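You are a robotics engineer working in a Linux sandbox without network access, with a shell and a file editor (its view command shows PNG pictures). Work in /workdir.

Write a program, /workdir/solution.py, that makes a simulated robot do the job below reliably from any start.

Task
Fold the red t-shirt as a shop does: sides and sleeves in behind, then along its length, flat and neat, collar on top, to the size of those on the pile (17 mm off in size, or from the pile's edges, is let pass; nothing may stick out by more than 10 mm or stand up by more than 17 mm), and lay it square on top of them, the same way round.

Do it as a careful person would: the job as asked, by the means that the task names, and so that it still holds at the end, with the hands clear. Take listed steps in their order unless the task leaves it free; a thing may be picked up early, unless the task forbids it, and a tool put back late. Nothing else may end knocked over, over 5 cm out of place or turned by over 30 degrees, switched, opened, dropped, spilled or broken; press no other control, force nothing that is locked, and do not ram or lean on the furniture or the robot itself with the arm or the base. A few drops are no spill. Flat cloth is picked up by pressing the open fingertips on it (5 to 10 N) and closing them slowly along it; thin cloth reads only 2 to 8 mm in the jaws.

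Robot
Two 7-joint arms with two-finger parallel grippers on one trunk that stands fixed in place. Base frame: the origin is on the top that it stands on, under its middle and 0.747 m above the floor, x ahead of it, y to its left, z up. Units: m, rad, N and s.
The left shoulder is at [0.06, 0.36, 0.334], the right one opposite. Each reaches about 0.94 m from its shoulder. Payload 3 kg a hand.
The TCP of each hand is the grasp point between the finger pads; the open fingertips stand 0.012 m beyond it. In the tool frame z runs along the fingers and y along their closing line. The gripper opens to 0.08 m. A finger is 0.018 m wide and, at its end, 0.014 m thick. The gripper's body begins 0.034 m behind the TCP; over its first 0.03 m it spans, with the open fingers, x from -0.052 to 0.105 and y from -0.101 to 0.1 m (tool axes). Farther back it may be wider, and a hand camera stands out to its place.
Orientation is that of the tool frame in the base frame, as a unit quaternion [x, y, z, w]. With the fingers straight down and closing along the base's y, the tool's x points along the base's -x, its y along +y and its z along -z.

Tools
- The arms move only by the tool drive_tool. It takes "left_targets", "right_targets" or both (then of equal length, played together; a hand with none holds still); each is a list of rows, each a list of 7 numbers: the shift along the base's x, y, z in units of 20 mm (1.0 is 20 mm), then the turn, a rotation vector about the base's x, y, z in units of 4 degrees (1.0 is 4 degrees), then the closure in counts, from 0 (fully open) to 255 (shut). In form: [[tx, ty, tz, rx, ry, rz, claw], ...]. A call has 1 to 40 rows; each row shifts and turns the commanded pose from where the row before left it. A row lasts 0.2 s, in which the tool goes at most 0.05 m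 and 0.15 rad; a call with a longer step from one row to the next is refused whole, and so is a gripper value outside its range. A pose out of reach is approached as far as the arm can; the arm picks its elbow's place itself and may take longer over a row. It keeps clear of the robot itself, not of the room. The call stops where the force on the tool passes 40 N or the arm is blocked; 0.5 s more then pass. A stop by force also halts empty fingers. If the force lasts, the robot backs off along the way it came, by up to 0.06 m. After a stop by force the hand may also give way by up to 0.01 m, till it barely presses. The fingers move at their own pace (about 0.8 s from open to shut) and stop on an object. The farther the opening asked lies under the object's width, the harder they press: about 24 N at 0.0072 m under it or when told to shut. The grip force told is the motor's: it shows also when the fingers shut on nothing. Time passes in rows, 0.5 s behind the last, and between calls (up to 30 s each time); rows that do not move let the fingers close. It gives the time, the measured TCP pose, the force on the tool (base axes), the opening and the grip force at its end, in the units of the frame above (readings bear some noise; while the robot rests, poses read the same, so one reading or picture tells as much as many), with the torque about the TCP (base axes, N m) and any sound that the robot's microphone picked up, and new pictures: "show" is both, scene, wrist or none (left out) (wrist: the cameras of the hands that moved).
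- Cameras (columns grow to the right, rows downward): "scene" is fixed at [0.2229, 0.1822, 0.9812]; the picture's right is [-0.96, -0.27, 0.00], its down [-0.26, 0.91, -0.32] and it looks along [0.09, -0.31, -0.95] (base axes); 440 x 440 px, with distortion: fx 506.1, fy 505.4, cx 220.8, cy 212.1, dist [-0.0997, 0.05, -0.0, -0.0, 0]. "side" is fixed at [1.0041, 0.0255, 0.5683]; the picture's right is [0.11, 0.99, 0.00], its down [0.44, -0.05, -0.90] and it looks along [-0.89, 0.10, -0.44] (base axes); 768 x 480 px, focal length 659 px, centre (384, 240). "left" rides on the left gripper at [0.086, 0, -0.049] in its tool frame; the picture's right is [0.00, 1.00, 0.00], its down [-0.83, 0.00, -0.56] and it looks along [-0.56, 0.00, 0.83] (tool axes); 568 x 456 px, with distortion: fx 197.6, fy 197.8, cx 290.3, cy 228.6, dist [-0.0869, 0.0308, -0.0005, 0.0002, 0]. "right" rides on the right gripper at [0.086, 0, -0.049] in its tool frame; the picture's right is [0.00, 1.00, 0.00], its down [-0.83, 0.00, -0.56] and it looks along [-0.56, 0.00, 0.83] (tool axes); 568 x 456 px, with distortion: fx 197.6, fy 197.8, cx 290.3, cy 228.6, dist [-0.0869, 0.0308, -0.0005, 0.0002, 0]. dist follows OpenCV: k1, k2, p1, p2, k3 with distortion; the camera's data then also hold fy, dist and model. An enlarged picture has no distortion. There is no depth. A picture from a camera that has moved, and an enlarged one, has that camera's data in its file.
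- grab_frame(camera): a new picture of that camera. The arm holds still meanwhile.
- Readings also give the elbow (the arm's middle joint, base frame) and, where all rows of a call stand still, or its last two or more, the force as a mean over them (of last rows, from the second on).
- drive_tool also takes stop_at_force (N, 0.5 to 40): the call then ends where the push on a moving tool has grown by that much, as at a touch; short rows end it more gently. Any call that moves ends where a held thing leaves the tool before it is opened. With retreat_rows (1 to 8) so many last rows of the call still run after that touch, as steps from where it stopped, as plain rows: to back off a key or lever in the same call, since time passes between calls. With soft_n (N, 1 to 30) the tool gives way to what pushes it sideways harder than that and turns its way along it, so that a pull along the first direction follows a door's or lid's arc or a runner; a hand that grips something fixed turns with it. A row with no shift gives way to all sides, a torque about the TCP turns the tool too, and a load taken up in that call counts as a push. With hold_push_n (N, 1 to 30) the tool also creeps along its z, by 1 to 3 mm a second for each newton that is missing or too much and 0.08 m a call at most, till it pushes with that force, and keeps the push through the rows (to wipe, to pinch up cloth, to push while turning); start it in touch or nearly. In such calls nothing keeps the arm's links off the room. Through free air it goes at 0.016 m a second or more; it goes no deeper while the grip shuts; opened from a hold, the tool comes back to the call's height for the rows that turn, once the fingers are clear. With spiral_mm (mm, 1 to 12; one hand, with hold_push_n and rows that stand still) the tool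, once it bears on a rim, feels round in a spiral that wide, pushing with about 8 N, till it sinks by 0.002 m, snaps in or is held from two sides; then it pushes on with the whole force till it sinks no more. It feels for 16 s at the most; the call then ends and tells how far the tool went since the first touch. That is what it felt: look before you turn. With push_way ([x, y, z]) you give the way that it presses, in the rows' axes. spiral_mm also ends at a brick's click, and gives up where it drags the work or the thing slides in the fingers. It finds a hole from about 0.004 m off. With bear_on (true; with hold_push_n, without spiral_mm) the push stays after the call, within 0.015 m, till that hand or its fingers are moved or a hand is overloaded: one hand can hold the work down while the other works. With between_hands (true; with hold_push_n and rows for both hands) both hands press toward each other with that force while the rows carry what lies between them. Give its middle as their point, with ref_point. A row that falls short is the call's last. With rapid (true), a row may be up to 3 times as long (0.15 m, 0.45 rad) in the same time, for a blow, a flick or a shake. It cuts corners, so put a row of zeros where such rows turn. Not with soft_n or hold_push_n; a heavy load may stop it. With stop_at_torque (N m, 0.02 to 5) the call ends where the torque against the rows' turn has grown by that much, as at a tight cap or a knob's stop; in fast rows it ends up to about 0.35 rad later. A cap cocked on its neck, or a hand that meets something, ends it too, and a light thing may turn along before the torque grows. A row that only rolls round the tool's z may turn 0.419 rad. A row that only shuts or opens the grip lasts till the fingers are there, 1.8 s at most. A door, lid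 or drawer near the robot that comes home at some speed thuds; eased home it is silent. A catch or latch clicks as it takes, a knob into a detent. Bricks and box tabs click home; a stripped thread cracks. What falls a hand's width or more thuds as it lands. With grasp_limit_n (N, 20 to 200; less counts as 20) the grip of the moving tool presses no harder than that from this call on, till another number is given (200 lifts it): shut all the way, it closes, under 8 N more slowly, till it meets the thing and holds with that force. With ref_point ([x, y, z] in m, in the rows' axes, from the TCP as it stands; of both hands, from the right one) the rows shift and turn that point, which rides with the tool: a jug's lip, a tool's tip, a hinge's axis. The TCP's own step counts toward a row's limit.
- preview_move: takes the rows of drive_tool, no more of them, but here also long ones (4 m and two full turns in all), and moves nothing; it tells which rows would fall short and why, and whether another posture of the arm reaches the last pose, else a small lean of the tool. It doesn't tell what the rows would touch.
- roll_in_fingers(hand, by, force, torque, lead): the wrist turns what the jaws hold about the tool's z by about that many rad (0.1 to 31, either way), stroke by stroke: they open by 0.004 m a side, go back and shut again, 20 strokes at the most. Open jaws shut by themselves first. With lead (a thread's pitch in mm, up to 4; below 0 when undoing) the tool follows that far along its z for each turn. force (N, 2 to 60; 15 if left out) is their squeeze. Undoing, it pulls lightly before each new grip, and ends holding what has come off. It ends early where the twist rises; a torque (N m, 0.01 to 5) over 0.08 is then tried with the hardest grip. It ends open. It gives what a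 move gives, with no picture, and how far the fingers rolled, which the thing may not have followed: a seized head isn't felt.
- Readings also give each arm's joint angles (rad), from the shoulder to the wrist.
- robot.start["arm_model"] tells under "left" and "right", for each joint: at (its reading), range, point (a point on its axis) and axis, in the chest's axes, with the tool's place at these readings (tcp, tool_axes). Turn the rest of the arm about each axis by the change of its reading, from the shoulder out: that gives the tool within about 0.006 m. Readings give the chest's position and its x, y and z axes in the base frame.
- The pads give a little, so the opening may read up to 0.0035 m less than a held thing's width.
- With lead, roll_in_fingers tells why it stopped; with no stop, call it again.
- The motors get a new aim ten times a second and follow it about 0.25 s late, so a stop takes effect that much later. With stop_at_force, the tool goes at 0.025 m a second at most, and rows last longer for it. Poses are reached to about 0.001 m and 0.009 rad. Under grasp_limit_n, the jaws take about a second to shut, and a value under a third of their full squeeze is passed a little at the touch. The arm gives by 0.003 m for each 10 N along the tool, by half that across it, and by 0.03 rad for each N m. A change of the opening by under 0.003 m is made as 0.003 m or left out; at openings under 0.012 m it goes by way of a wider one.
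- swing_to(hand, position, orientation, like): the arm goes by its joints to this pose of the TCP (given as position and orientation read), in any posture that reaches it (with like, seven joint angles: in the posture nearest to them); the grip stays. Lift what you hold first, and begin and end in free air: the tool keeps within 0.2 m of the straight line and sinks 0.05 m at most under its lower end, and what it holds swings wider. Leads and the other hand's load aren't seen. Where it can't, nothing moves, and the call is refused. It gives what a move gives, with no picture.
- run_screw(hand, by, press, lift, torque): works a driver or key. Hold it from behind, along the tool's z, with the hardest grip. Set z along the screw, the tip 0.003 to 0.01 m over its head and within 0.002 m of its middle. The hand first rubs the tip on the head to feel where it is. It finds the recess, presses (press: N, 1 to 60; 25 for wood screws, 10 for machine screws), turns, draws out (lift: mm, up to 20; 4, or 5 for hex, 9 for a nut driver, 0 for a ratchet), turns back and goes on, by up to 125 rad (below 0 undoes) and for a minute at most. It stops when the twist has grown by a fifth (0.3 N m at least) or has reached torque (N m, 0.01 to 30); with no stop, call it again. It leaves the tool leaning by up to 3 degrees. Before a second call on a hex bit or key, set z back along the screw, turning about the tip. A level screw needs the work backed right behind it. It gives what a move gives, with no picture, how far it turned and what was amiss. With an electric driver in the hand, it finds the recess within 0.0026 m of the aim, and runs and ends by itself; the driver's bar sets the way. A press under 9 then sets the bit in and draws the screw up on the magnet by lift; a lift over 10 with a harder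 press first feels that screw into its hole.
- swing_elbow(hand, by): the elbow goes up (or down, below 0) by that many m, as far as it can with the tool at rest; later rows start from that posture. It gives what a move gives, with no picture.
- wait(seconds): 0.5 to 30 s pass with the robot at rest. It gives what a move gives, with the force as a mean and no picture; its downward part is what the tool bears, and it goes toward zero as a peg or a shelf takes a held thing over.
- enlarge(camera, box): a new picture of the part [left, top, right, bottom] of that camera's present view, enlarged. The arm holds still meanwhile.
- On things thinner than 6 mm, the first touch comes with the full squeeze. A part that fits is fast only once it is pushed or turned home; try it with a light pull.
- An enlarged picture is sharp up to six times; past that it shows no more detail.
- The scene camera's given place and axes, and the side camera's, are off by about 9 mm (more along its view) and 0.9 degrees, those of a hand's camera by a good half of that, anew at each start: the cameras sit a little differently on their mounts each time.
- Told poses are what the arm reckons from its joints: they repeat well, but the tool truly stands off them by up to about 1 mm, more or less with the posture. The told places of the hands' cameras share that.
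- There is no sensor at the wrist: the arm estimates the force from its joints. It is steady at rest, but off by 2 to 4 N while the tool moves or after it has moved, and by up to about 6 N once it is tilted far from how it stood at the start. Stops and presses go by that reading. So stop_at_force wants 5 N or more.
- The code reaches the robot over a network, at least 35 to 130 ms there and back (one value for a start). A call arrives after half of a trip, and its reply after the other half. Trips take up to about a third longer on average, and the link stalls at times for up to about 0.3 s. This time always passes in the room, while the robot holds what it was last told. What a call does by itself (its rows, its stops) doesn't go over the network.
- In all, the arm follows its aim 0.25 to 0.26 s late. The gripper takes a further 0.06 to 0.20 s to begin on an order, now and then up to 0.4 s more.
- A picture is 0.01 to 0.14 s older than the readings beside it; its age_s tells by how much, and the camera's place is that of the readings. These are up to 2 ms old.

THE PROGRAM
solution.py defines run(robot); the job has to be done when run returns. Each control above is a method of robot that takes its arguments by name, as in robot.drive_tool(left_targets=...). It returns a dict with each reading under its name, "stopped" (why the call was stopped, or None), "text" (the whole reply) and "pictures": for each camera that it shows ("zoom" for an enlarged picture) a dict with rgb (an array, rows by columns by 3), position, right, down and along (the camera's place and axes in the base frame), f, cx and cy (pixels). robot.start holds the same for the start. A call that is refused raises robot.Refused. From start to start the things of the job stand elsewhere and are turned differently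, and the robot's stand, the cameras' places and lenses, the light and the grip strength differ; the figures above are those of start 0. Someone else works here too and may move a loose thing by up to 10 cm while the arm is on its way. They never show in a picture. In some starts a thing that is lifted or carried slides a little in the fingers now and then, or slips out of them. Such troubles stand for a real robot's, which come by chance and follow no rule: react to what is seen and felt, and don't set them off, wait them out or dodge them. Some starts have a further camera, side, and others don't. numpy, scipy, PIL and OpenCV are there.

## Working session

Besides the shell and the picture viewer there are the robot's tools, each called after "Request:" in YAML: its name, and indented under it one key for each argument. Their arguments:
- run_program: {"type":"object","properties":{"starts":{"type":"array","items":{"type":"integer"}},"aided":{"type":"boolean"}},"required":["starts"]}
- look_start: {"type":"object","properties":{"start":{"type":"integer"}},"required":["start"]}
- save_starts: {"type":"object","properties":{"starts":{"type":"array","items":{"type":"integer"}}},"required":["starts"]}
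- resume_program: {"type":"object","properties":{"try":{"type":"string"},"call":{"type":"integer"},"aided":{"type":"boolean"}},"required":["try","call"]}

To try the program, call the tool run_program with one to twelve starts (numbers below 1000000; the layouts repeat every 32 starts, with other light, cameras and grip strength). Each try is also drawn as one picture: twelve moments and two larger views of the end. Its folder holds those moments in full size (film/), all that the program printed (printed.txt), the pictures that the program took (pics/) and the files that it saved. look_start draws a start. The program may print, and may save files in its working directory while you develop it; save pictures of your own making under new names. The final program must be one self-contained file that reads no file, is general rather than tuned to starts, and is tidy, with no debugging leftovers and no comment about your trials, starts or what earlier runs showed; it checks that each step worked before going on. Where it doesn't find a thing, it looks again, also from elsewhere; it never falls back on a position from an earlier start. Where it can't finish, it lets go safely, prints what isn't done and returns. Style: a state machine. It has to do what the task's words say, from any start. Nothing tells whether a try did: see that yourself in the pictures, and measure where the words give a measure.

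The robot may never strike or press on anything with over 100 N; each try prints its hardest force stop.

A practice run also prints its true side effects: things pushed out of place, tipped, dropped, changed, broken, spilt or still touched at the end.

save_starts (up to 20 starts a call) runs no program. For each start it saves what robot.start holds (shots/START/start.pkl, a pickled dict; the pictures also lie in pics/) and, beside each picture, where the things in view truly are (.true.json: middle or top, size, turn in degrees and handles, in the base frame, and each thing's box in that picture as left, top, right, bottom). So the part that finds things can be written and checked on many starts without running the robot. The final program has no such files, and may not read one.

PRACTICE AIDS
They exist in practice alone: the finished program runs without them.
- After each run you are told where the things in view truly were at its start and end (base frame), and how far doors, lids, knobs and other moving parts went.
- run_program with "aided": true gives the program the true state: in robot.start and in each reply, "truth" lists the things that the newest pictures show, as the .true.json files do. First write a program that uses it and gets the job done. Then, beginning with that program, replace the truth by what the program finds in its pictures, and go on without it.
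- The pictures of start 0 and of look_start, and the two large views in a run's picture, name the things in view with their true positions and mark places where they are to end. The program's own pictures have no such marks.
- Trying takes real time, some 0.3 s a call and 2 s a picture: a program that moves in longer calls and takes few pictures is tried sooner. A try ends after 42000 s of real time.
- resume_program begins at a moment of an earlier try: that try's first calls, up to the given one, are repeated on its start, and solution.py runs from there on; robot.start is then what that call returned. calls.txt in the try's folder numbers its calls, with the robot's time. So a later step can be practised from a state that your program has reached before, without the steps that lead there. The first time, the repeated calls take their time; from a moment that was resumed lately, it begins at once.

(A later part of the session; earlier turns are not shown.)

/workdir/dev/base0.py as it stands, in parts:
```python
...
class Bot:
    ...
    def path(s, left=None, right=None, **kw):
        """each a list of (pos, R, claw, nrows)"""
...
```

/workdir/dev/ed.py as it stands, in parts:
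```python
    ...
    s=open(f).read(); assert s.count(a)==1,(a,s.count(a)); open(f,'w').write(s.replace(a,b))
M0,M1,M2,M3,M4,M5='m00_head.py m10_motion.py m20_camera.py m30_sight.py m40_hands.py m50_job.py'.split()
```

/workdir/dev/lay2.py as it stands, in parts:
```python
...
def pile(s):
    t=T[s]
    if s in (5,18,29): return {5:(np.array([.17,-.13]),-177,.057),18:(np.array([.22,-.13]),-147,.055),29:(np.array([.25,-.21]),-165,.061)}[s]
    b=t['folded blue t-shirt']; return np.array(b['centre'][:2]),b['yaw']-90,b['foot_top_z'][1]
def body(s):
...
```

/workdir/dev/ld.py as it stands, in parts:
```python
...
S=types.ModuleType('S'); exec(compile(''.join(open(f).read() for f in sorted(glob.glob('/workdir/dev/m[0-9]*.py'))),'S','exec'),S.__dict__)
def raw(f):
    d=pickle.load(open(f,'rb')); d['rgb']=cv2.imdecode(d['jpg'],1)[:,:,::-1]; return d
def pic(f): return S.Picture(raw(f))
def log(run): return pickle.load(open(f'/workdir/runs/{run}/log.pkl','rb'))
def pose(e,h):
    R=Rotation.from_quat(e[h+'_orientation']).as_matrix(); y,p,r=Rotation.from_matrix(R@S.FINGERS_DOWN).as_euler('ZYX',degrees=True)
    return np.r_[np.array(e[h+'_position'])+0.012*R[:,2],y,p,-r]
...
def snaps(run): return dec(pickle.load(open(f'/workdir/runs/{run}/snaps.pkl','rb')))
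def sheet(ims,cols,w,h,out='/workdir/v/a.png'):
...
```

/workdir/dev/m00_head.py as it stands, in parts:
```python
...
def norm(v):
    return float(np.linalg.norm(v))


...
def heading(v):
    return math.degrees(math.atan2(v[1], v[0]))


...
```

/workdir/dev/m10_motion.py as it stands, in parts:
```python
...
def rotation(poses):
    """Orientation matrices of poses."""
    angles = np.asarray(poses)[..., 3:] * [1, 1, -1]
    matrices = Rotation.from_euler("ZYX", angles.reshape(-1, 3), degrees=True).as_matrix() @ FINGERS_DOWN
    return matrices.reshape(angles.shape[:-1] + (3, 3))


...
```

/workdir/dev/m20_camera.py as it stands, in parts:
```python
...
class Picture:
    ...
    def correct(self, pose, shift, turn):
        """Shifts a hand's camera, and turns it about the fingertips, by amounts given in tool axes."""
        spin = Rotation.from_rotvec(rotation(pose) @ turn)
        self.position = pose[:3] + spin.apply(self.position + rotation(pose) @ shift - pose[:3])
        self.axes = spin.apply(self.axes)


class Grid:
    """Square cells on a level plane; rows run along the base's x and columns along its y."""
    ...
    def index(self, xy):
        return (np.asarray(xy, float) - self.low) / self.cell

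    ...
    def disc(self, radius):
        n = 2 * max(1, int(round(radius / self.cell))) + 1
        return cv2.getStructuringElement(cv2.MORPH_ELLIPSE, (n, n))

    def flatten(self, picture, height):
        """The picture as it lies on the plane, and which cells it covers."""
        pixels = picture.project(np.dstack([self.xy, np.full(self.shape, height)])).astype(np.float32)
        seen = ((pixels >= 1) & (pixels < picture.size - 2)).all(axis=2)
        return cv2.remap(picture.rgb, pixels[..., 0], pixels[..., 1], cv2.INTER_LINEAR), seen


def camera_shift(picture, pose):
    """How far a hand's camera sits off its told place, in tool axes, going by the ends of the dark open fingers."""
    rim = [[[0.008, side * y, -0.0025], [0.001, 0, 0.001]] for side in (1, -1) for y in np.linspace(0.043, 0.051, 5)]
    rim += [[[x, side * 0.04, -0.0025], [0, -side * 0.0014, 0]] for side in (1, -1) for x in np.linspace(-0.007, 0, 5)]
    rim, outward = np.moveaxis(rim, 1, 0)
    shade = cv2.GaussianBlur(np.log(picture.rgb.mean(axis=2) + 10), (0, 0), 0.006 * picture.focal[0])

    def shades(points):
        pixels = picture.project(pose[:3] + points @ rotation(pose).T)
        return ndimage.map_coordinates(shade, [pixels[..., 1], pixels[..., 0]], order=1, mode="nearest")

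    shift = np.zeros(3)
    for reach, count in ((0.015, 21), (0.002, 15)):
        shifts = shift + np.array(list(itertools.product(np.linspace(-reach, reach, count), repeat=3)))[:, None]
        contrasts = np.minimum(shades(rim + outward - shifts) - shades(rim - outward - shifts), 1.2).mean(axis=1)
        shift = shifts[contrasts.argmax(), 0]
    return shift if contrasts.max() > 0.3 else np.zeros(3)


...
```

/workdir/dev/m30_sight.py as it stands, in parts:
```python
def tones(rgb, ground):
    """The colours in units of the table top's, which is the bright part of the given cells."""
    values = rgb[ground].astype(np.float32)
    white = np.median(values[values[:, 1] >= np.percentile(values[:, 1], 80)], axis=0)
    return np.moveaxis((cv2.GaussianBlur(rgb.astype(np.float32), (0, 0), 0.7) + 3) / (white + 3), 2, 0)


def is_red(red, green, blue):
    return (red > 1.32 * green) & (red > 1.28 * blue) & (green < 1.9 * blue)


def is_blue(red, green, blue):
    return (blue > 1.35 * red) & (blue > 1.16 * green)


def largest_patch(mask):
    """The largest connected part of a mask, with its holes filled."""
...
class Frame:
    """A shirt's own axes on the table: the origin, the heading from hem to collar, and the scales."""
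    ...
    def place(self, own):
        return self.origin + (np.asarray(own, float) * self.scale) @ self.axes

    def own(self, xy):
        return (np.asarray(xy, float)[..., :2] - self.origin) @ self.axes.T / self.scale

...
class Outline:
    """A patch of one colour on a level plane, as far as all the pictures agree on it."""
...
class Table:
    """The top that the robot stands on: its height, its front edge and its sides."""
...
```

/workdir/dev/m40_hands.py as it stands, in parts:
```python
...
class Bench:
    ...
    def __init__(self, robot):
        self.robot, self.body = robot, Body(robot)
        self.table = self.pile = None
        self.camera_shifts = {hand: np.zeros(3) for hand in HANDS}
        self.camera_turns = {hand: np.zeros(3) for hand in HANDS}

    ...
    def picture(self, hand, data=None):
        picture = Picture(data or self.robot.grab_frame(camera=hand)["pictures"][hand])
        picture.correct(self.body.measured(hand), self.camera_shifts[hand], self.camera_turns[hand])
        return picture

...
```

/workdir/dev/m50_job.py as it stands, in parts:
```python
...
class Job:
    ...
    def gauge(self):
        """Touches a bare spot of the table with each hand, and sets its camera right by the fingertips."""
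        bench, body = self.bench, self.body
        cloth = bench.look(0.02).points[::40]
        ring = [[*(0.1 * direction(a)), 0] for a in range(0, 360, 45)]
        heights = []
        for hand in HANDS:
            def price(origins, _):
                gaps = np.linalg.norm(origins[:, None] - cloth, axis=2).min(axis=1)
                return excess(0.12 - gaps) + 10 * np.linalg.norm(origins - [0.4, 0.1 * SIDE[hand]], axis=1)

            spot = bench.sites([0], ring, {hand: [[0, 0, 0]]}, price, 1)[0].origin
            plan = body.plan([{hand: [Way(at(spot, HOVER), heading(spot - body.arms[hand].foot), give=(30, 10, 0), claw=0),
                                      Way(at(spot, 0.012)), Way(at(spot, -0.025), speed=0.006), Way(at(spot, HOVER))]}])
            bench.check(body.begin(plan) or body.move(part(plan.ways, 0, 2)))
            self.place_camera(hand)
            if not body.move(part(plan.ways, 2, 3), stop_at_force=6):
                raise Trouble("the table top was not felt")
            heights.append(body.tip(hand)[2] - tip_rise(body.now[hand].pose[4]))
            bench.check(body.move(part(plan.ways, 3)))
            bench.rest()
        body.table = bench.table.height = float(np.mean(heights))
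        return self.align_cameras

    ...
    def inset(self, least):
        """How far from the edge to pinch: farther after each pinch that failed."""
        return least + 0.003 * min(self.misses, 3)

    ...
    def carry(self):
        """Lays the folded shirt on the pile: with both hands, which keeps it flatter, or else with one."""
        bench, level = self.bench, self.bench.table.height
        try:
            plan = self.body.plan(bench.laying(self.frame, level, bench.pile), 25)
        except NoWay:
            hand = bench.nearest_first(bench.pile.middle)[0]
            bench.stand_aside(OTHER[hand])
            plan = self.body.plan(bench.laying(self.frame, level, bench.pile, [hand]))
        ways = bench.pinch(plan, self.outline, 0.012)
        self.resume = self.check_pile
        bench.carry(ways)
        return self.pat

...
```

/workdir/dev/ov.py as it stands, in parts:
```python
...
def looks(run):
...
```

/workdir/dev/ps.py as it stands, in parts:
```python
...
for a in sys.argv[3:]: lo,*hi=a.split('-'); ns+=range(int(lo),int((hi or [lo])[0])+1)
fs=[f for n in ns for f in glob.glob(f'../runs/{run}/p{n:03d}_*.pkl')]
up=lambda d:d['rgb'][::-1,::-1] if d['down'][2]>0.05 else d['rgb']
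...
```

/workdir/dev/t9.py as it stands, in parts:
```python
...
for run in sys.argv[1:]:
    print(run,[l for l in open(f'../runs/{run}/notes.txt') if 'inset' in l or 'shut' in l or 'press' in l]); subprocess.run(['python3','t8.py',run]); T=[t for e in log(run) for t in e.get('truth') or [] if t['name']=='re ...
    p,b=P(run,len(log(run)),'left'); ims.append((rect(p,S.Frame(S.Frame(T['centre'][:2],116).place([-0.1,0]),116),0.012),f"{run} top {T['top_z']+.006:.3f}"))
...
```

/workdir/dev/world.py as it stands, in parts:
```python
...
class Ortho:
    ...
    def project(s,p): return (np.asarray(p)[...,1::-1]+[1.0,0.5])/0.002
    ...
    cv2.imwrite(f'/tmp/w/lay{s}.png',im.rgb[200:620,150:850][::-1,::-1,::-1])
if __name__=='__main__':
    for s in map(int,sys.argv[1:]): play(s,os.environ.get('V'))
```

```bash
cd /workdir/dev; cat > top.py <<'E'
"""helpers for fin.py"""
from ld import *
def P(run,n,h):
    L=log(run); b=list(snaps(run).values())[-1]['bench']; p=pic(glob.glob(f'../runs/{run}/p{n:03d}_*.pkl')[0]); m=[x for x in L[:n] if h+'_orientation' in x]
    p.correct(pose(m[-1],h),b['camera_shifts'][h],b['camera_turns'][h]); return p,b
def rect(p,f,z):
    """f: frame with origin in the pile's true middle"""
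    g=S.Grid((-0.16,-0.15),(0.16,0.15),0.0007); xy=f.place(g.xy); px=p.project(np.dstack([xy,np.full(g.shape,z)])).astype(np.float32)
    im=cv2.remap(p.rgb,px[...,0],px[...,1],cv2.INTER_LINEAR); t=S.tones(im,np.ones(g.shape,bool)); m=S.largest_patch(S.is_red(*t))
    if m.sum()<20000: m=S.largest_patch(S.is_blue(*t))
    q=g.xy[m]; h=np.array([.1145,.0945]); mm=lambda x:np.round(1000*x).astype(int).tolist()
    txt=f'size {mm(np.ptp(q,axis=0))} fold {mm(-q[:,0].min()-h[0])} collar {mm(q[:,0].max()-h[0])}\nright {mm(-q[:,1].min()-h[1])} left {mm(q[:,1].max()-h[1])}' if len(q) else ''
    cv2.rectangle(im,tuple(np.int32(g.index(-h)[::-1])),tuple(np.int32(g.index(h)[::-1])),(0,255,0),1); return im[::-1,::-1],txt
E
cat > fin.py <<'E'
"""fin.py run...: last three zooms, first rectified in the true pile's frame"""
from top import *
ims=[]; runs=[os.path.basename(d) for a in sys.argv[1:] for d in sorted(glob.glob(f'../runs/{a}*'))]
for run in runs:
    L=log(run); tr=lambda n:[t for e in L for t in e.get('truth') or [] if n in t['name']]
    if 'check_pile' not in open(f'../runs/{run}/notes.txt').read(): continue
    T,B=tr('red')[-1],tr('blue')[-1]; z=[e for e in L if e['call']=='enlarge'][-3:]; p,b=P(run,z[0]['n'],z[0]['kw']['camera'])
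    f=S.Frame(B['centre'][:2],B['yaw']+90); im,txt=rect(p,f,B['foot_top_z'][1]+0.012); txt=f"{run} top {T['top_z']-B['foot_top_z'][1]:.3f}\n"+txt
    print(txt.replace('\n',' '),'| corners',np.round(1000*f.own(np.array(T['corners']))).astype(int).tolist(),'centre',np.round(1000*f.own(np.array(T['centre']))))
    ims+=[(im,txt)]+([] if os.environ.get('T') else [raw(f"../runs/{run}/p{e['n']:03d}_zoom.pkl")['rgb'][::-1,::-1] for e in z[1:]])
sheet(ims,4,375,400) if os.environ.get('T') else sheet(ims,3,450,360)
E
python3 fin.py 060 061
```

```text
060_start68 top 0.034 size [223, 185] fold 0 collar -6 right 5 left -9 | corners [[99, -85], [90, 85], [-110, 75], [-106, -82]] centre [-16.  -8.]
061_start103 top 0.031 size [236, 204] fold -4 collar 10 right 8 left 8 | corners [[120, -84], [116, 99], [-110, 87], [-95, -96]] centre [0. 0.]
061_start112 top 0.034 size [221, 186] fold -9 collar 1 right -9 left 5 | corners [[-99, -83], [101, -79], [103, 99], [-87, 89]] centre [-4.  8.]
```

View /workdir/v/a.png

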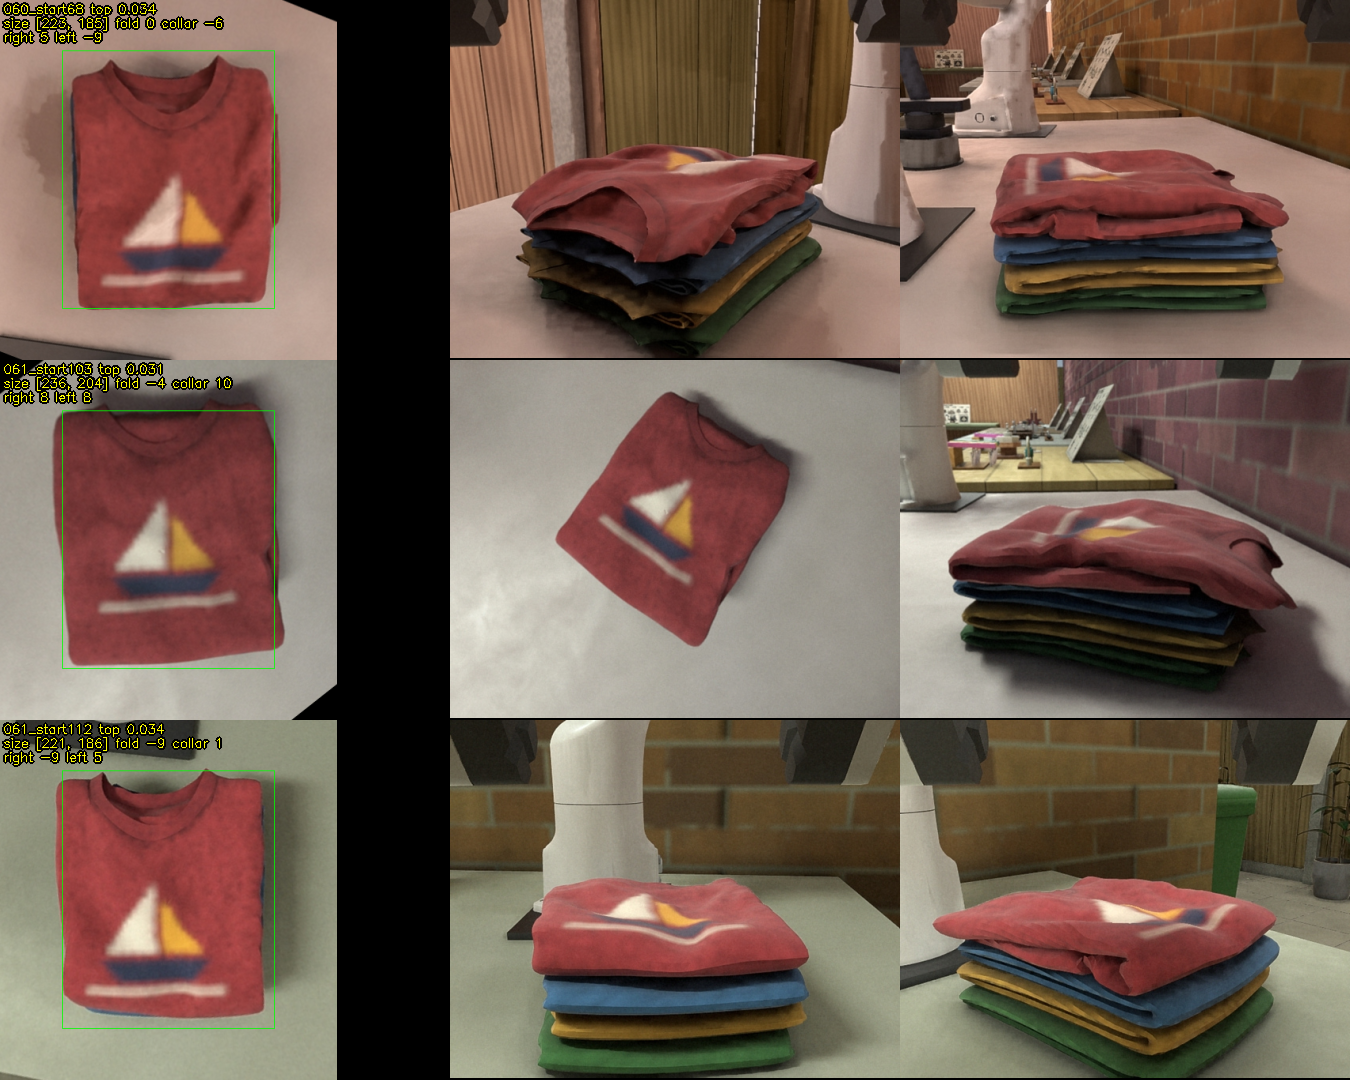

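```bash
cd /workdir/dev; cat > fo.py <<'E'
"""fo.py run...: for each fold, true marks before and after in the frame seen before it; pinch and landing"""
from ld import *
mm=lambda x:np.round(1000*np.array(x)).astype(int).tolist()
for run in [os.path.basename(d) for a in sys.argv[1:] for d in sorted(glob.glob(f'../runs/{a}*'))]:
    if not os.path.exists(f'../runs/{run}/snaps.pkl'): continue
    L=log(run); sn=snaps(run); ks=sorted(sn); marks=[l.split() for l in open(f'../runs/{run}/notes.txt') if l[0]=='#']; marks=[(int(m[0][1:]),int(m[1][2:-1]),m[2]) for m in marks]
    def T(n): return [t for e in L[:n] for t in e.get('truth') or [] if 'red' in t['name']][-1]
    pts=lambda t:np.array(t['own_corners']+[t['neck']])
    for i,(n,m,name) in enumerate(marks[:-2]):
        if name in os.environ.get('K','fold_side fold_length') and marks[i+1][2] not in('slide','recover'):
            f=sn[m]['job']['frame']; e=marks[i+1][0]; after=next(k for k,_,s in marks[i+2:] if s not in('check_packet',))
            shut=[x for x in L[n:e] if x['kw'].get('left_targets') and x['kw']['left_targets'][-1][6]==255]
            print(run,name,'ang',round(f.angle),'creases',{k:mm([v(0.02),v(0.38)]) for k,v in sn[m]['job']['creases'].items()},*[f"| {h[0]} {mm(f.own(pose(shut[0],h)))}->{mm(f.own(pose(shut[-1],h)))} o{shut[-1][h+'_opening']}" for h in S.HANDS])
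            print('     before',mm(f.own(pts(T(n))))); print('     after ',mm(f.own(pts(T(after)))))
E
python3 fo.py 059 060 061
```

```text
059_start68 fold_side ang 10 creases {} | l [12, -142]->[12, -47] o0.004 | r [318, -241]->[319, 51] o0.0038
     before [[-3, -154], [-8, 156], [323, 235], [328, -247], [416, -4]]
     after  [[-3, -33], [-12, 152], [321, 231], [326, 56], [415, -7]]
059_start68 fold_side ang 10 creases {-1: [-88, -87]} | l [320, 231]->[321, -42] o0.0027 | r [7, 146]->[7, 42] o0.0029
     before [[2, -28], [-5, 157], [329, 233], [332, 58], [421, -5]]
     after  [[-1, -19], [-4, 26], [316, -47], [328, 55], [419, -2]]
060_start68 fold_length ang 55 creases {-1: [-86, -83], 1: [86, 82]} | l [396, 66]->[7, 65] o0.0021 | r [395, -66]->[8, -66] o0.0042
     before [[4, -18], [0, 25], [316, -48], [324, 60], [417, 3]]
     after  [[5, -18], [2, 20], [86, 40], [65, 64], [-16, 7]]
061_start103 fold_side ang 4 creases {} | l [312, 224]->[312, -32] o0.0026 | r [8, 146]->[8, 44] o0.0026
     before [[0, -156], [-7, 151], [326, 232], [323, -251], [415, -7]]
     after  [[-6, -147], [-5, 41], [311, -47], [321, -244], [414, -2]]
061_start103 fold_side ang 2 creases {1: [87, 85]} | l [17, -145]->[17, -44] o0.0022 | r [316, -235]->[318, 42] o0.0019
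     before [[3, -159], [-1, 29], [317, -53], [331, -249], [419, -5]]
     after  [[5, -39], [-2, 21], [312, -34], [325, 23], [417, -10]]
061_start103 fold_length ang -42 creases {1: [94, 85], -1: [-93, -88]} | l [379, 68]->[-8, 70] o0.003 | r [381, -72]->[-9, -70] o0.0041
     before [[8, -26], [3, 36], [312, -31], [317, 31], [417, -7]]
     after  [[13, -24], [4, 33], [39, -31], [29, 39], [-57, -8]]
061_start112 fold_side ang -7 creases {} | l [320, 230]->[320, -40] o0.0029 | r [3, 142]->[3, 46] o0.0025
     before [[2, -157], [-9, 151], [333, 234], [332, -241], [370, 1]]
     after  [[0, -153], [-5, 46], [320, -48], [328, -241], [378, 2]]
061_start112 fold_side ang -8 creases {1: [89, 88]} | l [11, -146]->[11, -38] o0.0032 | r [324, -235]->[325, 47] o0.0021
     before [[8, -159], [2, 40], [327, -52], [336, -244], [385, -1]]
     after  [[9, -31], [0, 32], [327, -47], [331, 46], [403, -4]]
061_start112 fold_length ang 70 creases {1: [90, 89], -1: [-88, -88]} | l [386, 73]->[8, 72] o0.0027 | r [396, -71]->[-2, -71] o0.0021
     before [[12, -21], [7, 42], [329, -50], [332, 48], [418, -8]]
     after  [[11, -17], [1, 27], [48, -50], [97, -64], [-24, -11]]
061_start98 fold_side ang 0 creases {} | l [327, 216]->[327, -26] o0.0037 | r [9, 144]->[9, 45] o0.0022
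     before [[-4, -155], [-4, 152], [315, 224], [288, -141], [350, 17]]
     after  [[-8, -153], [-6, 46], [315, -30], [289, -139], [347, 19]]
061_start98 fold_side ang 85 creases {1: [90, 88]} | l [313, -235]->[313, 46] o0.003 | r [15, -149]->[15, -33] o0.003
     before [[1, -162], [-2, 35], [310, -24], [321, -242], [417, 0]]
     after  [[8, -39], [-5, 32], [310, -19], [322, 50], [417, -7]]
061_start98 fold_length ang 72 creases {1: [87, 86], -1: [-84, -84]} | l [395, -67]->[-2, -67] o0.0022 | r [386, 70]->[6, 70] o0.005
     before [[10, -34], [-4, 29], [310, -14], [321, 50], [417, -2]]
     after  [[8, -11], [1, 23], [44, -18], [80, -77], [27, -3]]
```

```bash
cd /workdir/dev; cat ce.py; cat > ce2.py <<'E'
"""per-camera fit of the flat shirt / strip against true marks"""
from ov import *
mm=lambda x:np.round(1000*np.array(x)).astype(int).tolist()
for run in [os.path.basename(d) for a in sys.argv[1:] for d in sorted(glob.glob(f'../runs/{a}*'))]:
    if 'fold_side' not in open(f'../runs/{run}/notes.txt').read(): continue
    sn=snaps(run); first=True
    for n,ps,b,T,g in looks(run):
        k=min([k for k in sn if k>n],default=None)
        if not(T and T['lies_open']>0.47 and sn[max(k for k in sn if k<=n)]['state'] in('check_folds','fold_side','fold_length','slide')or T['lies_open']>.88): continue
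        if first: print(run,{h:(mm(b['camera_shifts'][h]),np.degrees(b['camera_turns'][h]).round(2).tolist()) for h in S.HANDS}); first=False
        c=np.array(T['own_corners']); f=S.Frame((c[0,:2]+c[1,:2])/2,S.heading(np.array(T['neck'][:2])-(c[0,:2]+c[1,:2])/2)); tb=b['table']; out=[]
        for p in ps:
            o=S.Outline([p],S.is_red,tb.height+0.005,tb,S.Grid((0,-.5),(.75,.5),0.0015)); q=f.own(o.points); s=q[abs(q[:,0]-.12)<.03]
            out.append(mm([np.percentile(q[abs(q[:,1])<.06,0],.3),q[abs(q[:,1])<.005,0].max()-f.own(T['neck'])[0],np.percentile(s[:,1],.3),np.percentile(s[:,1],99.7)]))
        print('  ',n,'ang',round(f.angle),'hem,neck,right,left',*out,'true half',mm(S.norm(c[0]-c[1])/2))
E
python3 ce2.py 059 061
```

```text
"""camera errors at the corners of flat shirts"""
from ov import *
for run in sys.argv[1:]:
    for n,ps,b,T,g in looks(run):
        if T and T['lies_open']>0.87:
            tb=b['table']; c=np.array(T['own_corners'])[:,:2]; F=S.Frame(c[:2].mean(0),S.heading(c[1]-c[0])-90); out=[]
            for p in ps:
                o=S.Outline([p],S.is_red,tb.height+0.004,tb,S.Grid(c.min(0)-.1,c.max(0)+.15,0.001))
                e=[np.median(o.edge(F,0,-1,-.12,.12)[:,0]),np.median(o.edge(F,1,1,.03,.2)[:,1])-.156,np.median(o.edge(F,1,-1,.03,.2)[:,1])+.156]
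                k=o.edge(F,0,1,-.01,.01); e.append(np.median(k[:,0])-F.own(T['neck'])[0] if len(k) else np.nan)
                out.append(np.round(1000*np.array(e),1).tolist())
            print(run,n,'hem,left,right,neck',*out, [np.round(1000*b['camera_shifts'][h],1).tolist() for h in S.HANDS]); break
059_start68 {'left': ([1, 5, -5], [-0.05, -0.27, -0.02]), 'right': ([5, 0, -4], [-0.64, 0.22, -0.0])}
   16 ang 9 hem,neck,right,left [8, 0, -156, 159] [7, -2, -156, 159] true half 155
   34 ang 1 hem,neck,right,left [-3, 0, -141, 115] [-3, -2, -137, 115] true half 93
   50 ang 9 hem,neck,right,left [-3, 1, -88, 83] [-2, -1, -82, 88] true half 23
   66 ang 55 hem,neck,right,left [-8, 0, -94, 81] [-1, -1, -91, 85] true half 22
   85 ang 56 hem,neck,right,left [-8, 1, -92, 80] [-1, 0, -87, 84] true half 20
   104 ang 56 hem,neck,right,left [-8, 1, -87, 84] [-1, -1, -83, 87] true half 19
   123 ang 56 hem,neck,right,left [-7, 0, -88, 84] [-1, 0, -83, 88] true half 18
   139 ang 61 hem,neck,right,left [-7, 0, -88, 84] [-1, -1, -84, 87] true half 19
061_start103 {'left': ([12, -1, -5], [0.49, -0.52, 0.38]), 'right': ([7, -1, 0], [0.07, -0.3, -0.54])}
   126 ang 3 hem,neck,right,left [4, -9, -149, 160] [4, -1, -155, 159] true half 154
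   142 ang 11 hem,neck,right,left [-1, -9, -110, 138] [-1, -1, -115, 139] true half 94
   160 ang 2 hem,neck,right,left [-4, -8, -90, 91] [-4, 0, -96, 94] true half 31
   176 ang -44 hem,neck,right,left [-8, -11, -94, 92] [-8, 1, -95, 97] true half 31
061_start112 {'left': ([-2, -2, -2], [-0.09, -0.28, 0.08]), 'right': ([0, -4, 3], [-0.45, 0.06, 0.36])}
   105 ang -7 hem,neck,right,left [5, 11, -162, 162] [4, 11, -157, 162] true half 154
   122 ang 1 hem,neck,right,left [-3, 3, -124, 134] [-5, 3, -118, 136] true half 100
   138 ang -8 hem,neck,right,left [-14, -15, -95, 87] [-16, -15, -91, 90] true half 32
   154 ang 67 hem,neck,right,left [-14, 1, -95, 85] [-10, 0, -95, 87] true half 32
061_start98 {'left': ([7, -3, -4], [0.36, -0.06, 0.03]), 'right': ([-3, -4, -4], [-0.1, -0.49, -0.24])}
   144 ang 3 hem,neck,right,left [5, -26, -162, 151] [5, -26, -161, 157] true half 154
   160 ang 11 hem,neck,right,left [-3, -25, -133, 129] [-4, -25, -130, 135] true half 100
   177 ang 11 hem,neck,right,left [-5, -24, -135, 128] [-5, -24, -131, 134] true half 99
   191 ang 93 hem,neck,right,left [0, -1, -118, 139] [0, -1, -118, 140] true half 99
   207 ang 84 hem,neck,right,left [-11, 0, -79, 91] [-5, -1, -78, 93] true half 36
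   222 ang 72 hem,neck,right,left [-11, 0, -83, 90] [-4, 0, -83, 91] true half 32
```

```bash
cd /workdir/dev; cat > ct2.py <<'E'
from ld import *
import itertools
from scipy import optimize
def shots(run):
    L=log(run); b=list(snaps(run).values())[-1]['bench']; marks=[l.split() for l in open(f'../runs/{run}/notes.txt') if l[0]=='#']; i=[m[2] for m in marks].index('align_cameras'); a,e=int(marks[i][0][1:]),int(marks[i+1][0][1:])
    out={h:[] for h in S.HANDS}
    for x in L[a:e]:
        if x['call']=='grab_frame':
            h=x['kw']['camera']; p=pic(f"../runs/{run}/p{x['n']:03d}_{h}.pkl"); m=pose([y for y in L[:x['n']] if h+'_orientation' in y][-1],h); p.correct(m,b['camera_shifts'][h],np.zeros(3)); out[h].append((p,m))
    return out,b
def turn(pictures,poses,height,k):
    grid = S.Grid(pictures[0].position[:2] - 0.55, pictures[0].position[:2] + 0.55, 0.002)
    views = [(cv2.cvtColor(rgb, cv2.COLOR_RGB2GRAY), seen) for rgb, seen in (grid.flatten(p, height) for p in pictures)]
    matches = []
    for i, j in itertools.combinations(range(len(pictures)), 2):
        both = cv2.erode((views[i][1] & views[j][1]).astype(np.uint8), grid.disc(0.03))
        marks = cv2.goodFeaturesToTrack(views[i][0], 200, 0.005, 10, mask=both, blockSize=7)
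        if marks is not None:
            found = cv2.calcOpticalFlowPyrLK(views[i][0], views[j][0], marks, None, maxLevel=1)[0]
            back = cv2.calcOpticalFlowPyrLK(views[j][0], views[i][0], found, None, maxLevel=1)[0]
            good = np.linalg.norm(back - marks, axis=2) < 0.5
            matches.append([(k_, grid.low + grid.cell * cells[good][:, ::-1]) for k_, cells in ((i, marks), (j, found))])
    def corrected(k, xy, x):
        x=np.r_[x,0,0,0]
        spin = Rotation.from_rotvec(S.rotation(poses[k]) @ x[:3])
        eye = poses[k][:3] + spin.apply(pictures[k].position - poses[k][:3])
        l=(np.c_[xy, np.full(len(xy), height)] - pictures[k].position)@pictures[k].axes.T; l[:,:2]=l[:,:2]*(1+x[3])+l[:,2:]*x[4:6]
        rays = spin.apply(l@pictures[k].axes)
        return eye[:2] + rays[:, :2] * (height - eye[2]) / rays[:, 2:]
    gaps=lambda x: np.concatenate([0.1 * x] + [(corrected(*a, x) - corrected(*b, x)).ravel() for a, b in matches])
    r=optimize.least_squares(gaps, np.zeros(k), loss="cauchy", f_scale=0.0015, x_scale=0.01)
    return np.r_[np.degrees(r.x[:3]),100*r.x[3:]].round(2).tolist(),len(r.fun)//2,round(1000*np.median(abs(r.fun)),2)
if __name__=='__main__':
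  for run in sys.argv[1:]:
    sh,b=shots(run)
    for h in S.HANDS: print(run,h,sh[h][0][0].focal,*[turn(*zip(*sh[h]),b['table'].height,k) for k in(3,4,6)])
E
python3 ct2.py 061_start103 061_start112 061_start98 061_start101
```

```text
061_start103 left [197.6 197.8] ([0.49, -0.54, 0.39], 304, np.float64(1.68)) ([0.41, -0.63, 0.57, 1.16], 305, np.float64(1.38)) ([0.54, -0.02, 0.3, 0.96, -0.09, 1.43], 306, np.float64(1.13))
061_start103 right [197.6 197.8] ([0.06, -0.3, -0.54], 468, np.float64(0.86)) ([0.05, -0.26, -0.49, -0.29], 469, np.float64(0.85)) ([0.13, -0.09, -0.43, -0.29, 0.22, 0.36], 470, np.float64(0.72))
061_start112 left [197.6 197.8] ([-0.09, -0.29, 0.07], 383, np.float64(0.74)) ([-0.1, -0.25, 0.07, -0.24], 384, np.float64(0.65)) ([-0.05, -0.15, 0.09, -0.22, 0.12, 0.21], 385, np.float64(0.59))
061_start112 right [197.6 197.8] ([-0.46, 0.05, 0.36], 604, np.float64(0.67)) ([-0.46, 0.07, 0.36, -0.09], 605, np.float64(0.62)) ([-0.38, 0.08, 0.39, -0.1, 0.23, 0.04], 606, np.float64(0.59))
061_start98 left [197.6 197.8] ([0.36, -0.06, 0.04], 366, np.float64(0.57)) ([0.37, -0.03, 0.04, -0.25], 367, np.float64(0.58)) ([0.44, -0.02, 0.07, -0.24, 0.18, 0.01], 368, np.float64(0.53))
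061_start98 right [197.6 197.8] ([-0.09, -0.48, -0.24], 460, np.float64(0.73)) ([-0.08, -0.44, -0.24, -0.23], 461, np.float64(0.67)) ([-0.0, -0.35, -0.22, -0.15, 0.23, 0.23], 462, np.float64(0.59))
061_start101 left [197.6 197.8] ([0.57, 0.26, 0.08], 244, np.float64(1.2)) ([0.55, 0.29, 0.06, -0.23], 245, np.float64(1.1)) ([0.58, 0.26, 0.06, -0.26, 0.08, -0.07], 246, np.float64(1.09))
061_start101 right [197.6 197.8] ([0.09, 0.2, -0.1], 521, np.float64(0.93)) ([0.09, 0.23, -0.06, -0.25], 522, np.float64(0.89)) ([0.09, 0.41, -0.01, -0.23, 0.06, 0.43], 523, np.float64(0.78))
```

```bash
cd /workdir/dev; cat > /tmp/w/a.py <<'E'
import sys; sys.path.insert(0,'/workdir/dev')
from ct2 import *
run='061_start103'; sh,b=shots(run); L=log(run); ims=[p.rgb for p,_ in sh['left']]
for e in L[:35]:
    if e['call']=='enlarge' and L[e['n']]['call']!='enlarge' and L[e['n']-2]['call']!='enlarge':
        h=e['kw']['camera']; p=pic(f"../runs/{run}/p{e['n']:03d}_zoom.pkl"); P=pose([y for y in L[:e['n']] if h+'_orientation' in y][-1],h); s=S.camera_shift(p,P); print(h,s)
        rim=[[0.008, side * y, -0.0025] for side in (1, -1) for y in np.linspace(0.043, 0.051, 5)]+[[x, side * 0.04, -0.0025] for side in (1, -1) for x in np.linspace(-0.007, 0, 5)]
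        im=p.rgb.copy()
        for q in p.project(P[:3]+(np.array(rim)-s)@S.rotation(P).T): cv2.circle(im,tuple(np.int32(q)),2,(0,255,0),-1)
        ims.append(im)
sheet(ims,3,500,400)
E
python3 /tmp/w/a.py
```

```text
left [ 0.01164286 -0.00057143 -0.00535714]
right [ 0.00692857 -0.0015      0.00028571]
```

View /workdir/v/a.png

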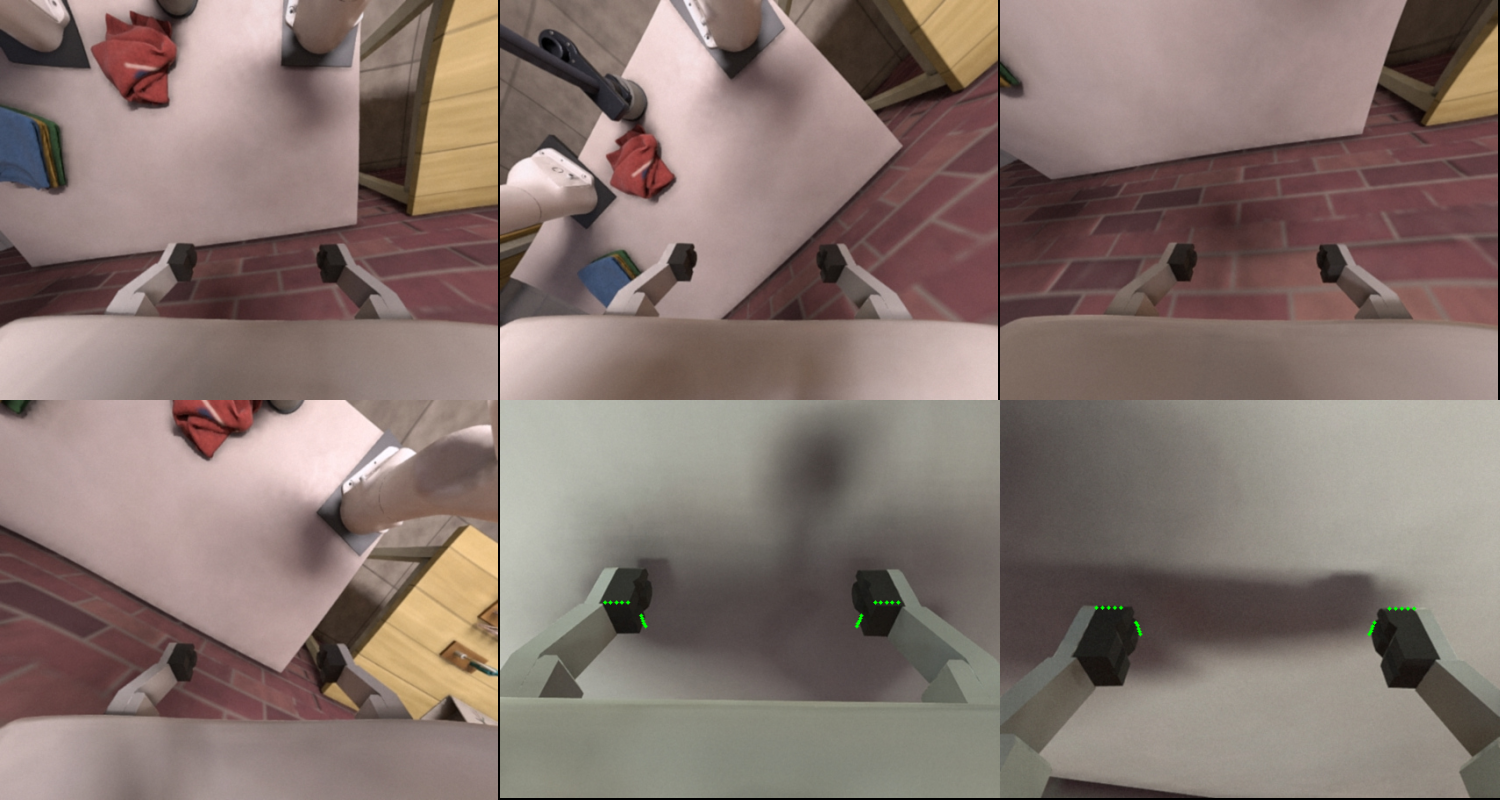

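```bash
cd /workdir/dev; cat > cs.py <<'E'
"""all finger calibration pictures"""
from ld import *
def cal():
    out=[]
    for d in sorted(glob.glob('../runs/0*')):
        run=os.path.basename(d)
        if not os.path.exists(d+'/notes.txt') or ' gauge' not in open(d+'/notes.txt').read(): continue
        L=log(run)
        for e in L[:35]:
            if e['call']=='enlarge':
                h=e['kw']['camera']; P=pose([y for y in L[:e['n']] if h+'_orientation' in y][-1],h)
                if P[2]<0.03: out.append((run,h,pic(f"{d}/p{e['n']:03d}_zoom.pkl"),P))
    return out
if __name__=='__main__':
    ims=[]; C=cal(); print(len(C))
    for run,h,p,P in C[-36:]:
        s=S.camera_shift(p,P); im=p.rgb.copy()
        rim=[[0.008, side * y, -0.0025] for side in (1, -1) for y in np.linspace(0.043, 0.051, 5)]+[[x, side * 0.04, -0.0025] for side in (1, -1) for x in np.linspace(-0.007, 0, 5)]
        Q=p.project(P[:3]+(np.array(rim)-s)@S.rotation(P).T)
        for q in Q: cv2.circle(im,tuple(np.int32(q)),2,(0,255,0),-1)
        im=np.hstack([cv2.getRectSubPix(im,(130,170),tuple(map(float,Q[i]+[0,20]))) for i in (5,0)])
        ims.append((im,f'{run} {h[0]}\n{np.round(1000*s).astype(int).tolist()}'))
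    sheet(ims,6,250,165)
E
python3 cs.py
```

```text
90
```

View /workdir/v/a.png

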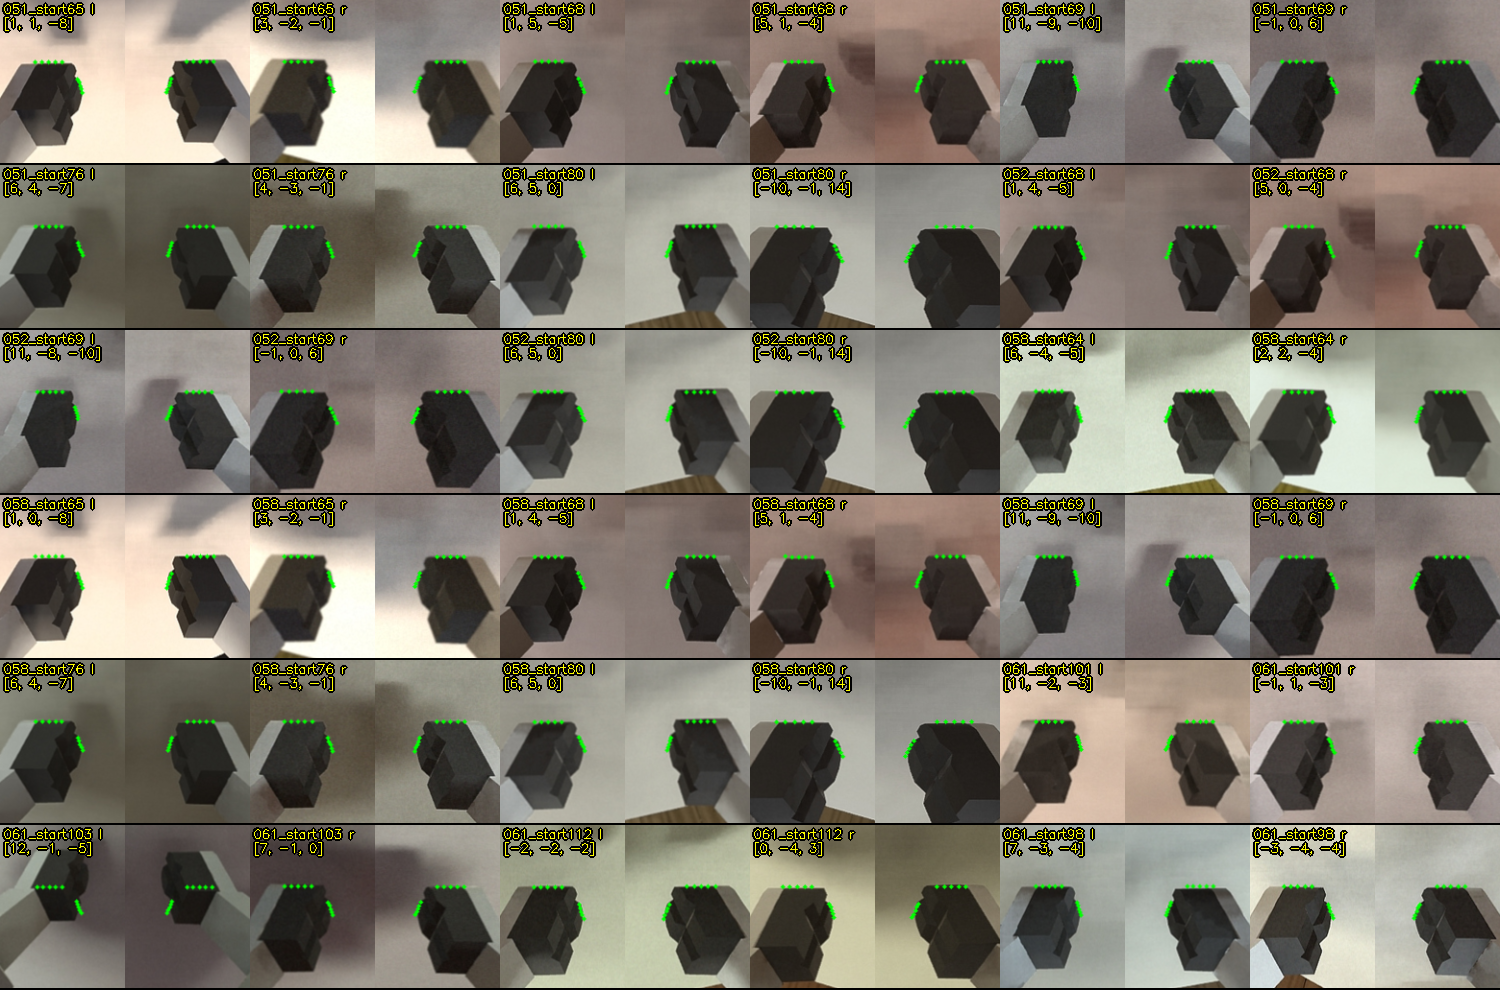

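```bash
cd /workdir/dev; cat ed.py; python3 - <<'E'
from cs import *
import time
C=cal(); old=[S.camera_shift(p,P) for _,_,p,P in C]
src=open('m20_camera.py').read().replace("((0.015, 21), (0.002, 15))","((0.024, 33), (0.002, 15))"); open('m20_camera.py','w').write(src); exec(src,S.__dict__)
t=time.time(); new=[S.camera_shift(p,P) for _,_,p,P in C]; print((time.time()-t)/90)
for c,a,b in zip(C,old,new):
    if abs(a-b).max()>0.001: print(c[:2],a,b)
print(np.mean(new,axis=0),np.std(new,axis=0))
# colour statistics and table sides
import json
for d in sorted(glob.glob('../runs/0[3-6]*')):
    run=os.path.basename(d)
    if not os.path.exists(d+'/notes.txt') or ' survey' not in open(d+'/notes.txt').read() or run[:3] in('052','058'): continue
    L=log(run); fs=[sorted(glob.glob(f'{d}/p*_{h}.pkl'))[0] for h in S.HANDS]; ps=[pic(f) for f in fs]; tb=S.Table(ps)
    T=[t for e in L for t in e.get('truth') or [] if 'red' in t['name']][0]; g=S.Grid(*S.WORK_AREA,0.005); out=[]
    for p in ps:
        rgb,seen=g.flatten(p,0.02); seen&=tb.inset(g.xy)>0.002; r,gr,b=S.tones(rgb,seen); m=np.linalg.norm(g.xy-T['centre'][:2],axis=2)<0.06
        out+=[round(float(np.median((r/gr)[m])),2),round(float(np.median((gr/b)[m])),2)]
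    print(run,int(run[9:])%32,out,[round(float(f),2) for _,f in tb.sides],round(float(sum(f for _,f in tb.sides)),2))
E
```

```text
def sub(f,a,b,new):
    s=open(f).read(); i=s.index(a); j=s.index(b,i) if b else len(s); open(f,'w').write(s[:i]+new+s[j:])
def rep(f,a,b):
    s=open(f).read(); assert s.count(a)==1,(a,s.count(a)); open(f,'w').write(s.replace(a,b))
M0,M1,M2,M3,M4,M5='m00_head.py m10_motion.py m20_camera.py m30_sight.py m40_hands.py m50_job.py'.split()
0.17555649015638564
('061_start103', 'left') [ 0.01164286 -0.00057143 -0.00535714] [ 0.00871429 -0.00064286 -0.01742857]
[ 0.00215873 -0.00034127 -0.0017873 ] [0.00427449 0.00326055 0.00524976]
030_start32 0 [1.91, 1.28, 1.93, 1.26] [0.76, 0.51] 1.28
030_start36 4 [1.65, 1.36, 1.67, 1.24] [0.49, 0.82] 1.31
030_start37 5 [1.79, 1.26, 1.78, 1.21] [0.79, 0.5] 1.29
030_start38 6 [2.51, 0.92, 2.56, 0.85] [0.62, 0.68] 1.31
030_start43 11 [1.87, 1.14, 1.84, 1.16] [0.44, 0.48] 0.92
030_start46 14 [1.89, 1.14, 1.91, 1.25] [0.41, 0.38] 0.78
031_start32 0 [1.91, 1.27, 1.93, 1.26] [0.76, 0.51] 1.28
031_start33 1 [2.08, 1.08, 1.88, 1.1] [0.44, 0.47] 0.91
031_start35 3 [2.3, 0.89, 2.07, 0.94] [0.81, 0.49] 1.3
031_start36 4 [1.64, 1.36, 1.67, 1.24] [0.49, 0.81] 1.3
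031_start39 7 [1.87, 0.91, 1.95, 0.84] [0.62, 0.44] 1.06
031_start54 22 [2.04, 1.04, 2.07, 1.06] [0.75, 0.54] 1.29
032_start32 0 [1.91, 1.28, 1.91, 1.26] [0.76, 0.51] 1.28
032_start33 1 [2.08, 1.08, 1.87, 1.1] [0.44, 0.47] 0.91
032_start54 22 [2.04, 1.04, 2.07, 1.06] [0.75, 0.54] 1.29
033_start32 0 [1.91, 1.28, 1.93, 1.26] [0.76, 0.51] 1.28
038_start32 0 [1.91, 1.27, 1.92, 1.27] [0.77, 0.51] 1.28
038_start37 5 [1.79, 1.26, 1.78, 1.21] [0.78, 0.51] 1.28
038_start41 9 [2.03, 1.1, 1.88, 1.21] [0.44, 0.64] 1.08
038_start50 18 [2.29, 1.0, 2.44, 0.93] [0.71, 0.58] 1.29
038_start53 21 [2.43, 0.87, 2.48, 0.84] [0.61, 0.44] 1.05
051_start64 0 [2.13, 0.97, 1.95, 0.9] [0.77, 0.5] 1.27
051_start65 1 [1.98, 1.73, 2.09, 1.35] [0.82, 0.47] 1.29
051_start68 4 [2.1, 0.89, 2.1, 0.94] [0.49, 0.8] 1.3
051_start69 5 [1.89, 1.22, 1.68, 1.19] [0.8, 0.49] 1.29
051_start76 12 [2.03, 1.17, 2.25, 1.11] [0.58, 0.44] 1.01
051_start80 16 [2.01, 1.12, 1.9, 1.3] [0.44, 0.55] 1.0
061_start101 5 [2.08, 1.6, 1.94, 1.44] [0.8, 0.5] 1.3
061_start103 7 [1.8, 0.98, 2.14, 0.9] [0.64, 0.44] 1.08
061_start105 9 [2.33, 0.91, 2.06, 0.98] [0.44, 0.49] 0.93
061_start112 16 [2.45, 0.99, 2.37, 0.86] [0.74, 0.55] 1.29
061_start96 0 [2.32, 0.91, 2.49, 0.84] [0.78, 0.51] 1.29
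061_start98 2 [1.74, 1.25, 1.86, 1.36] [0.49, 0.55] 1.04
```

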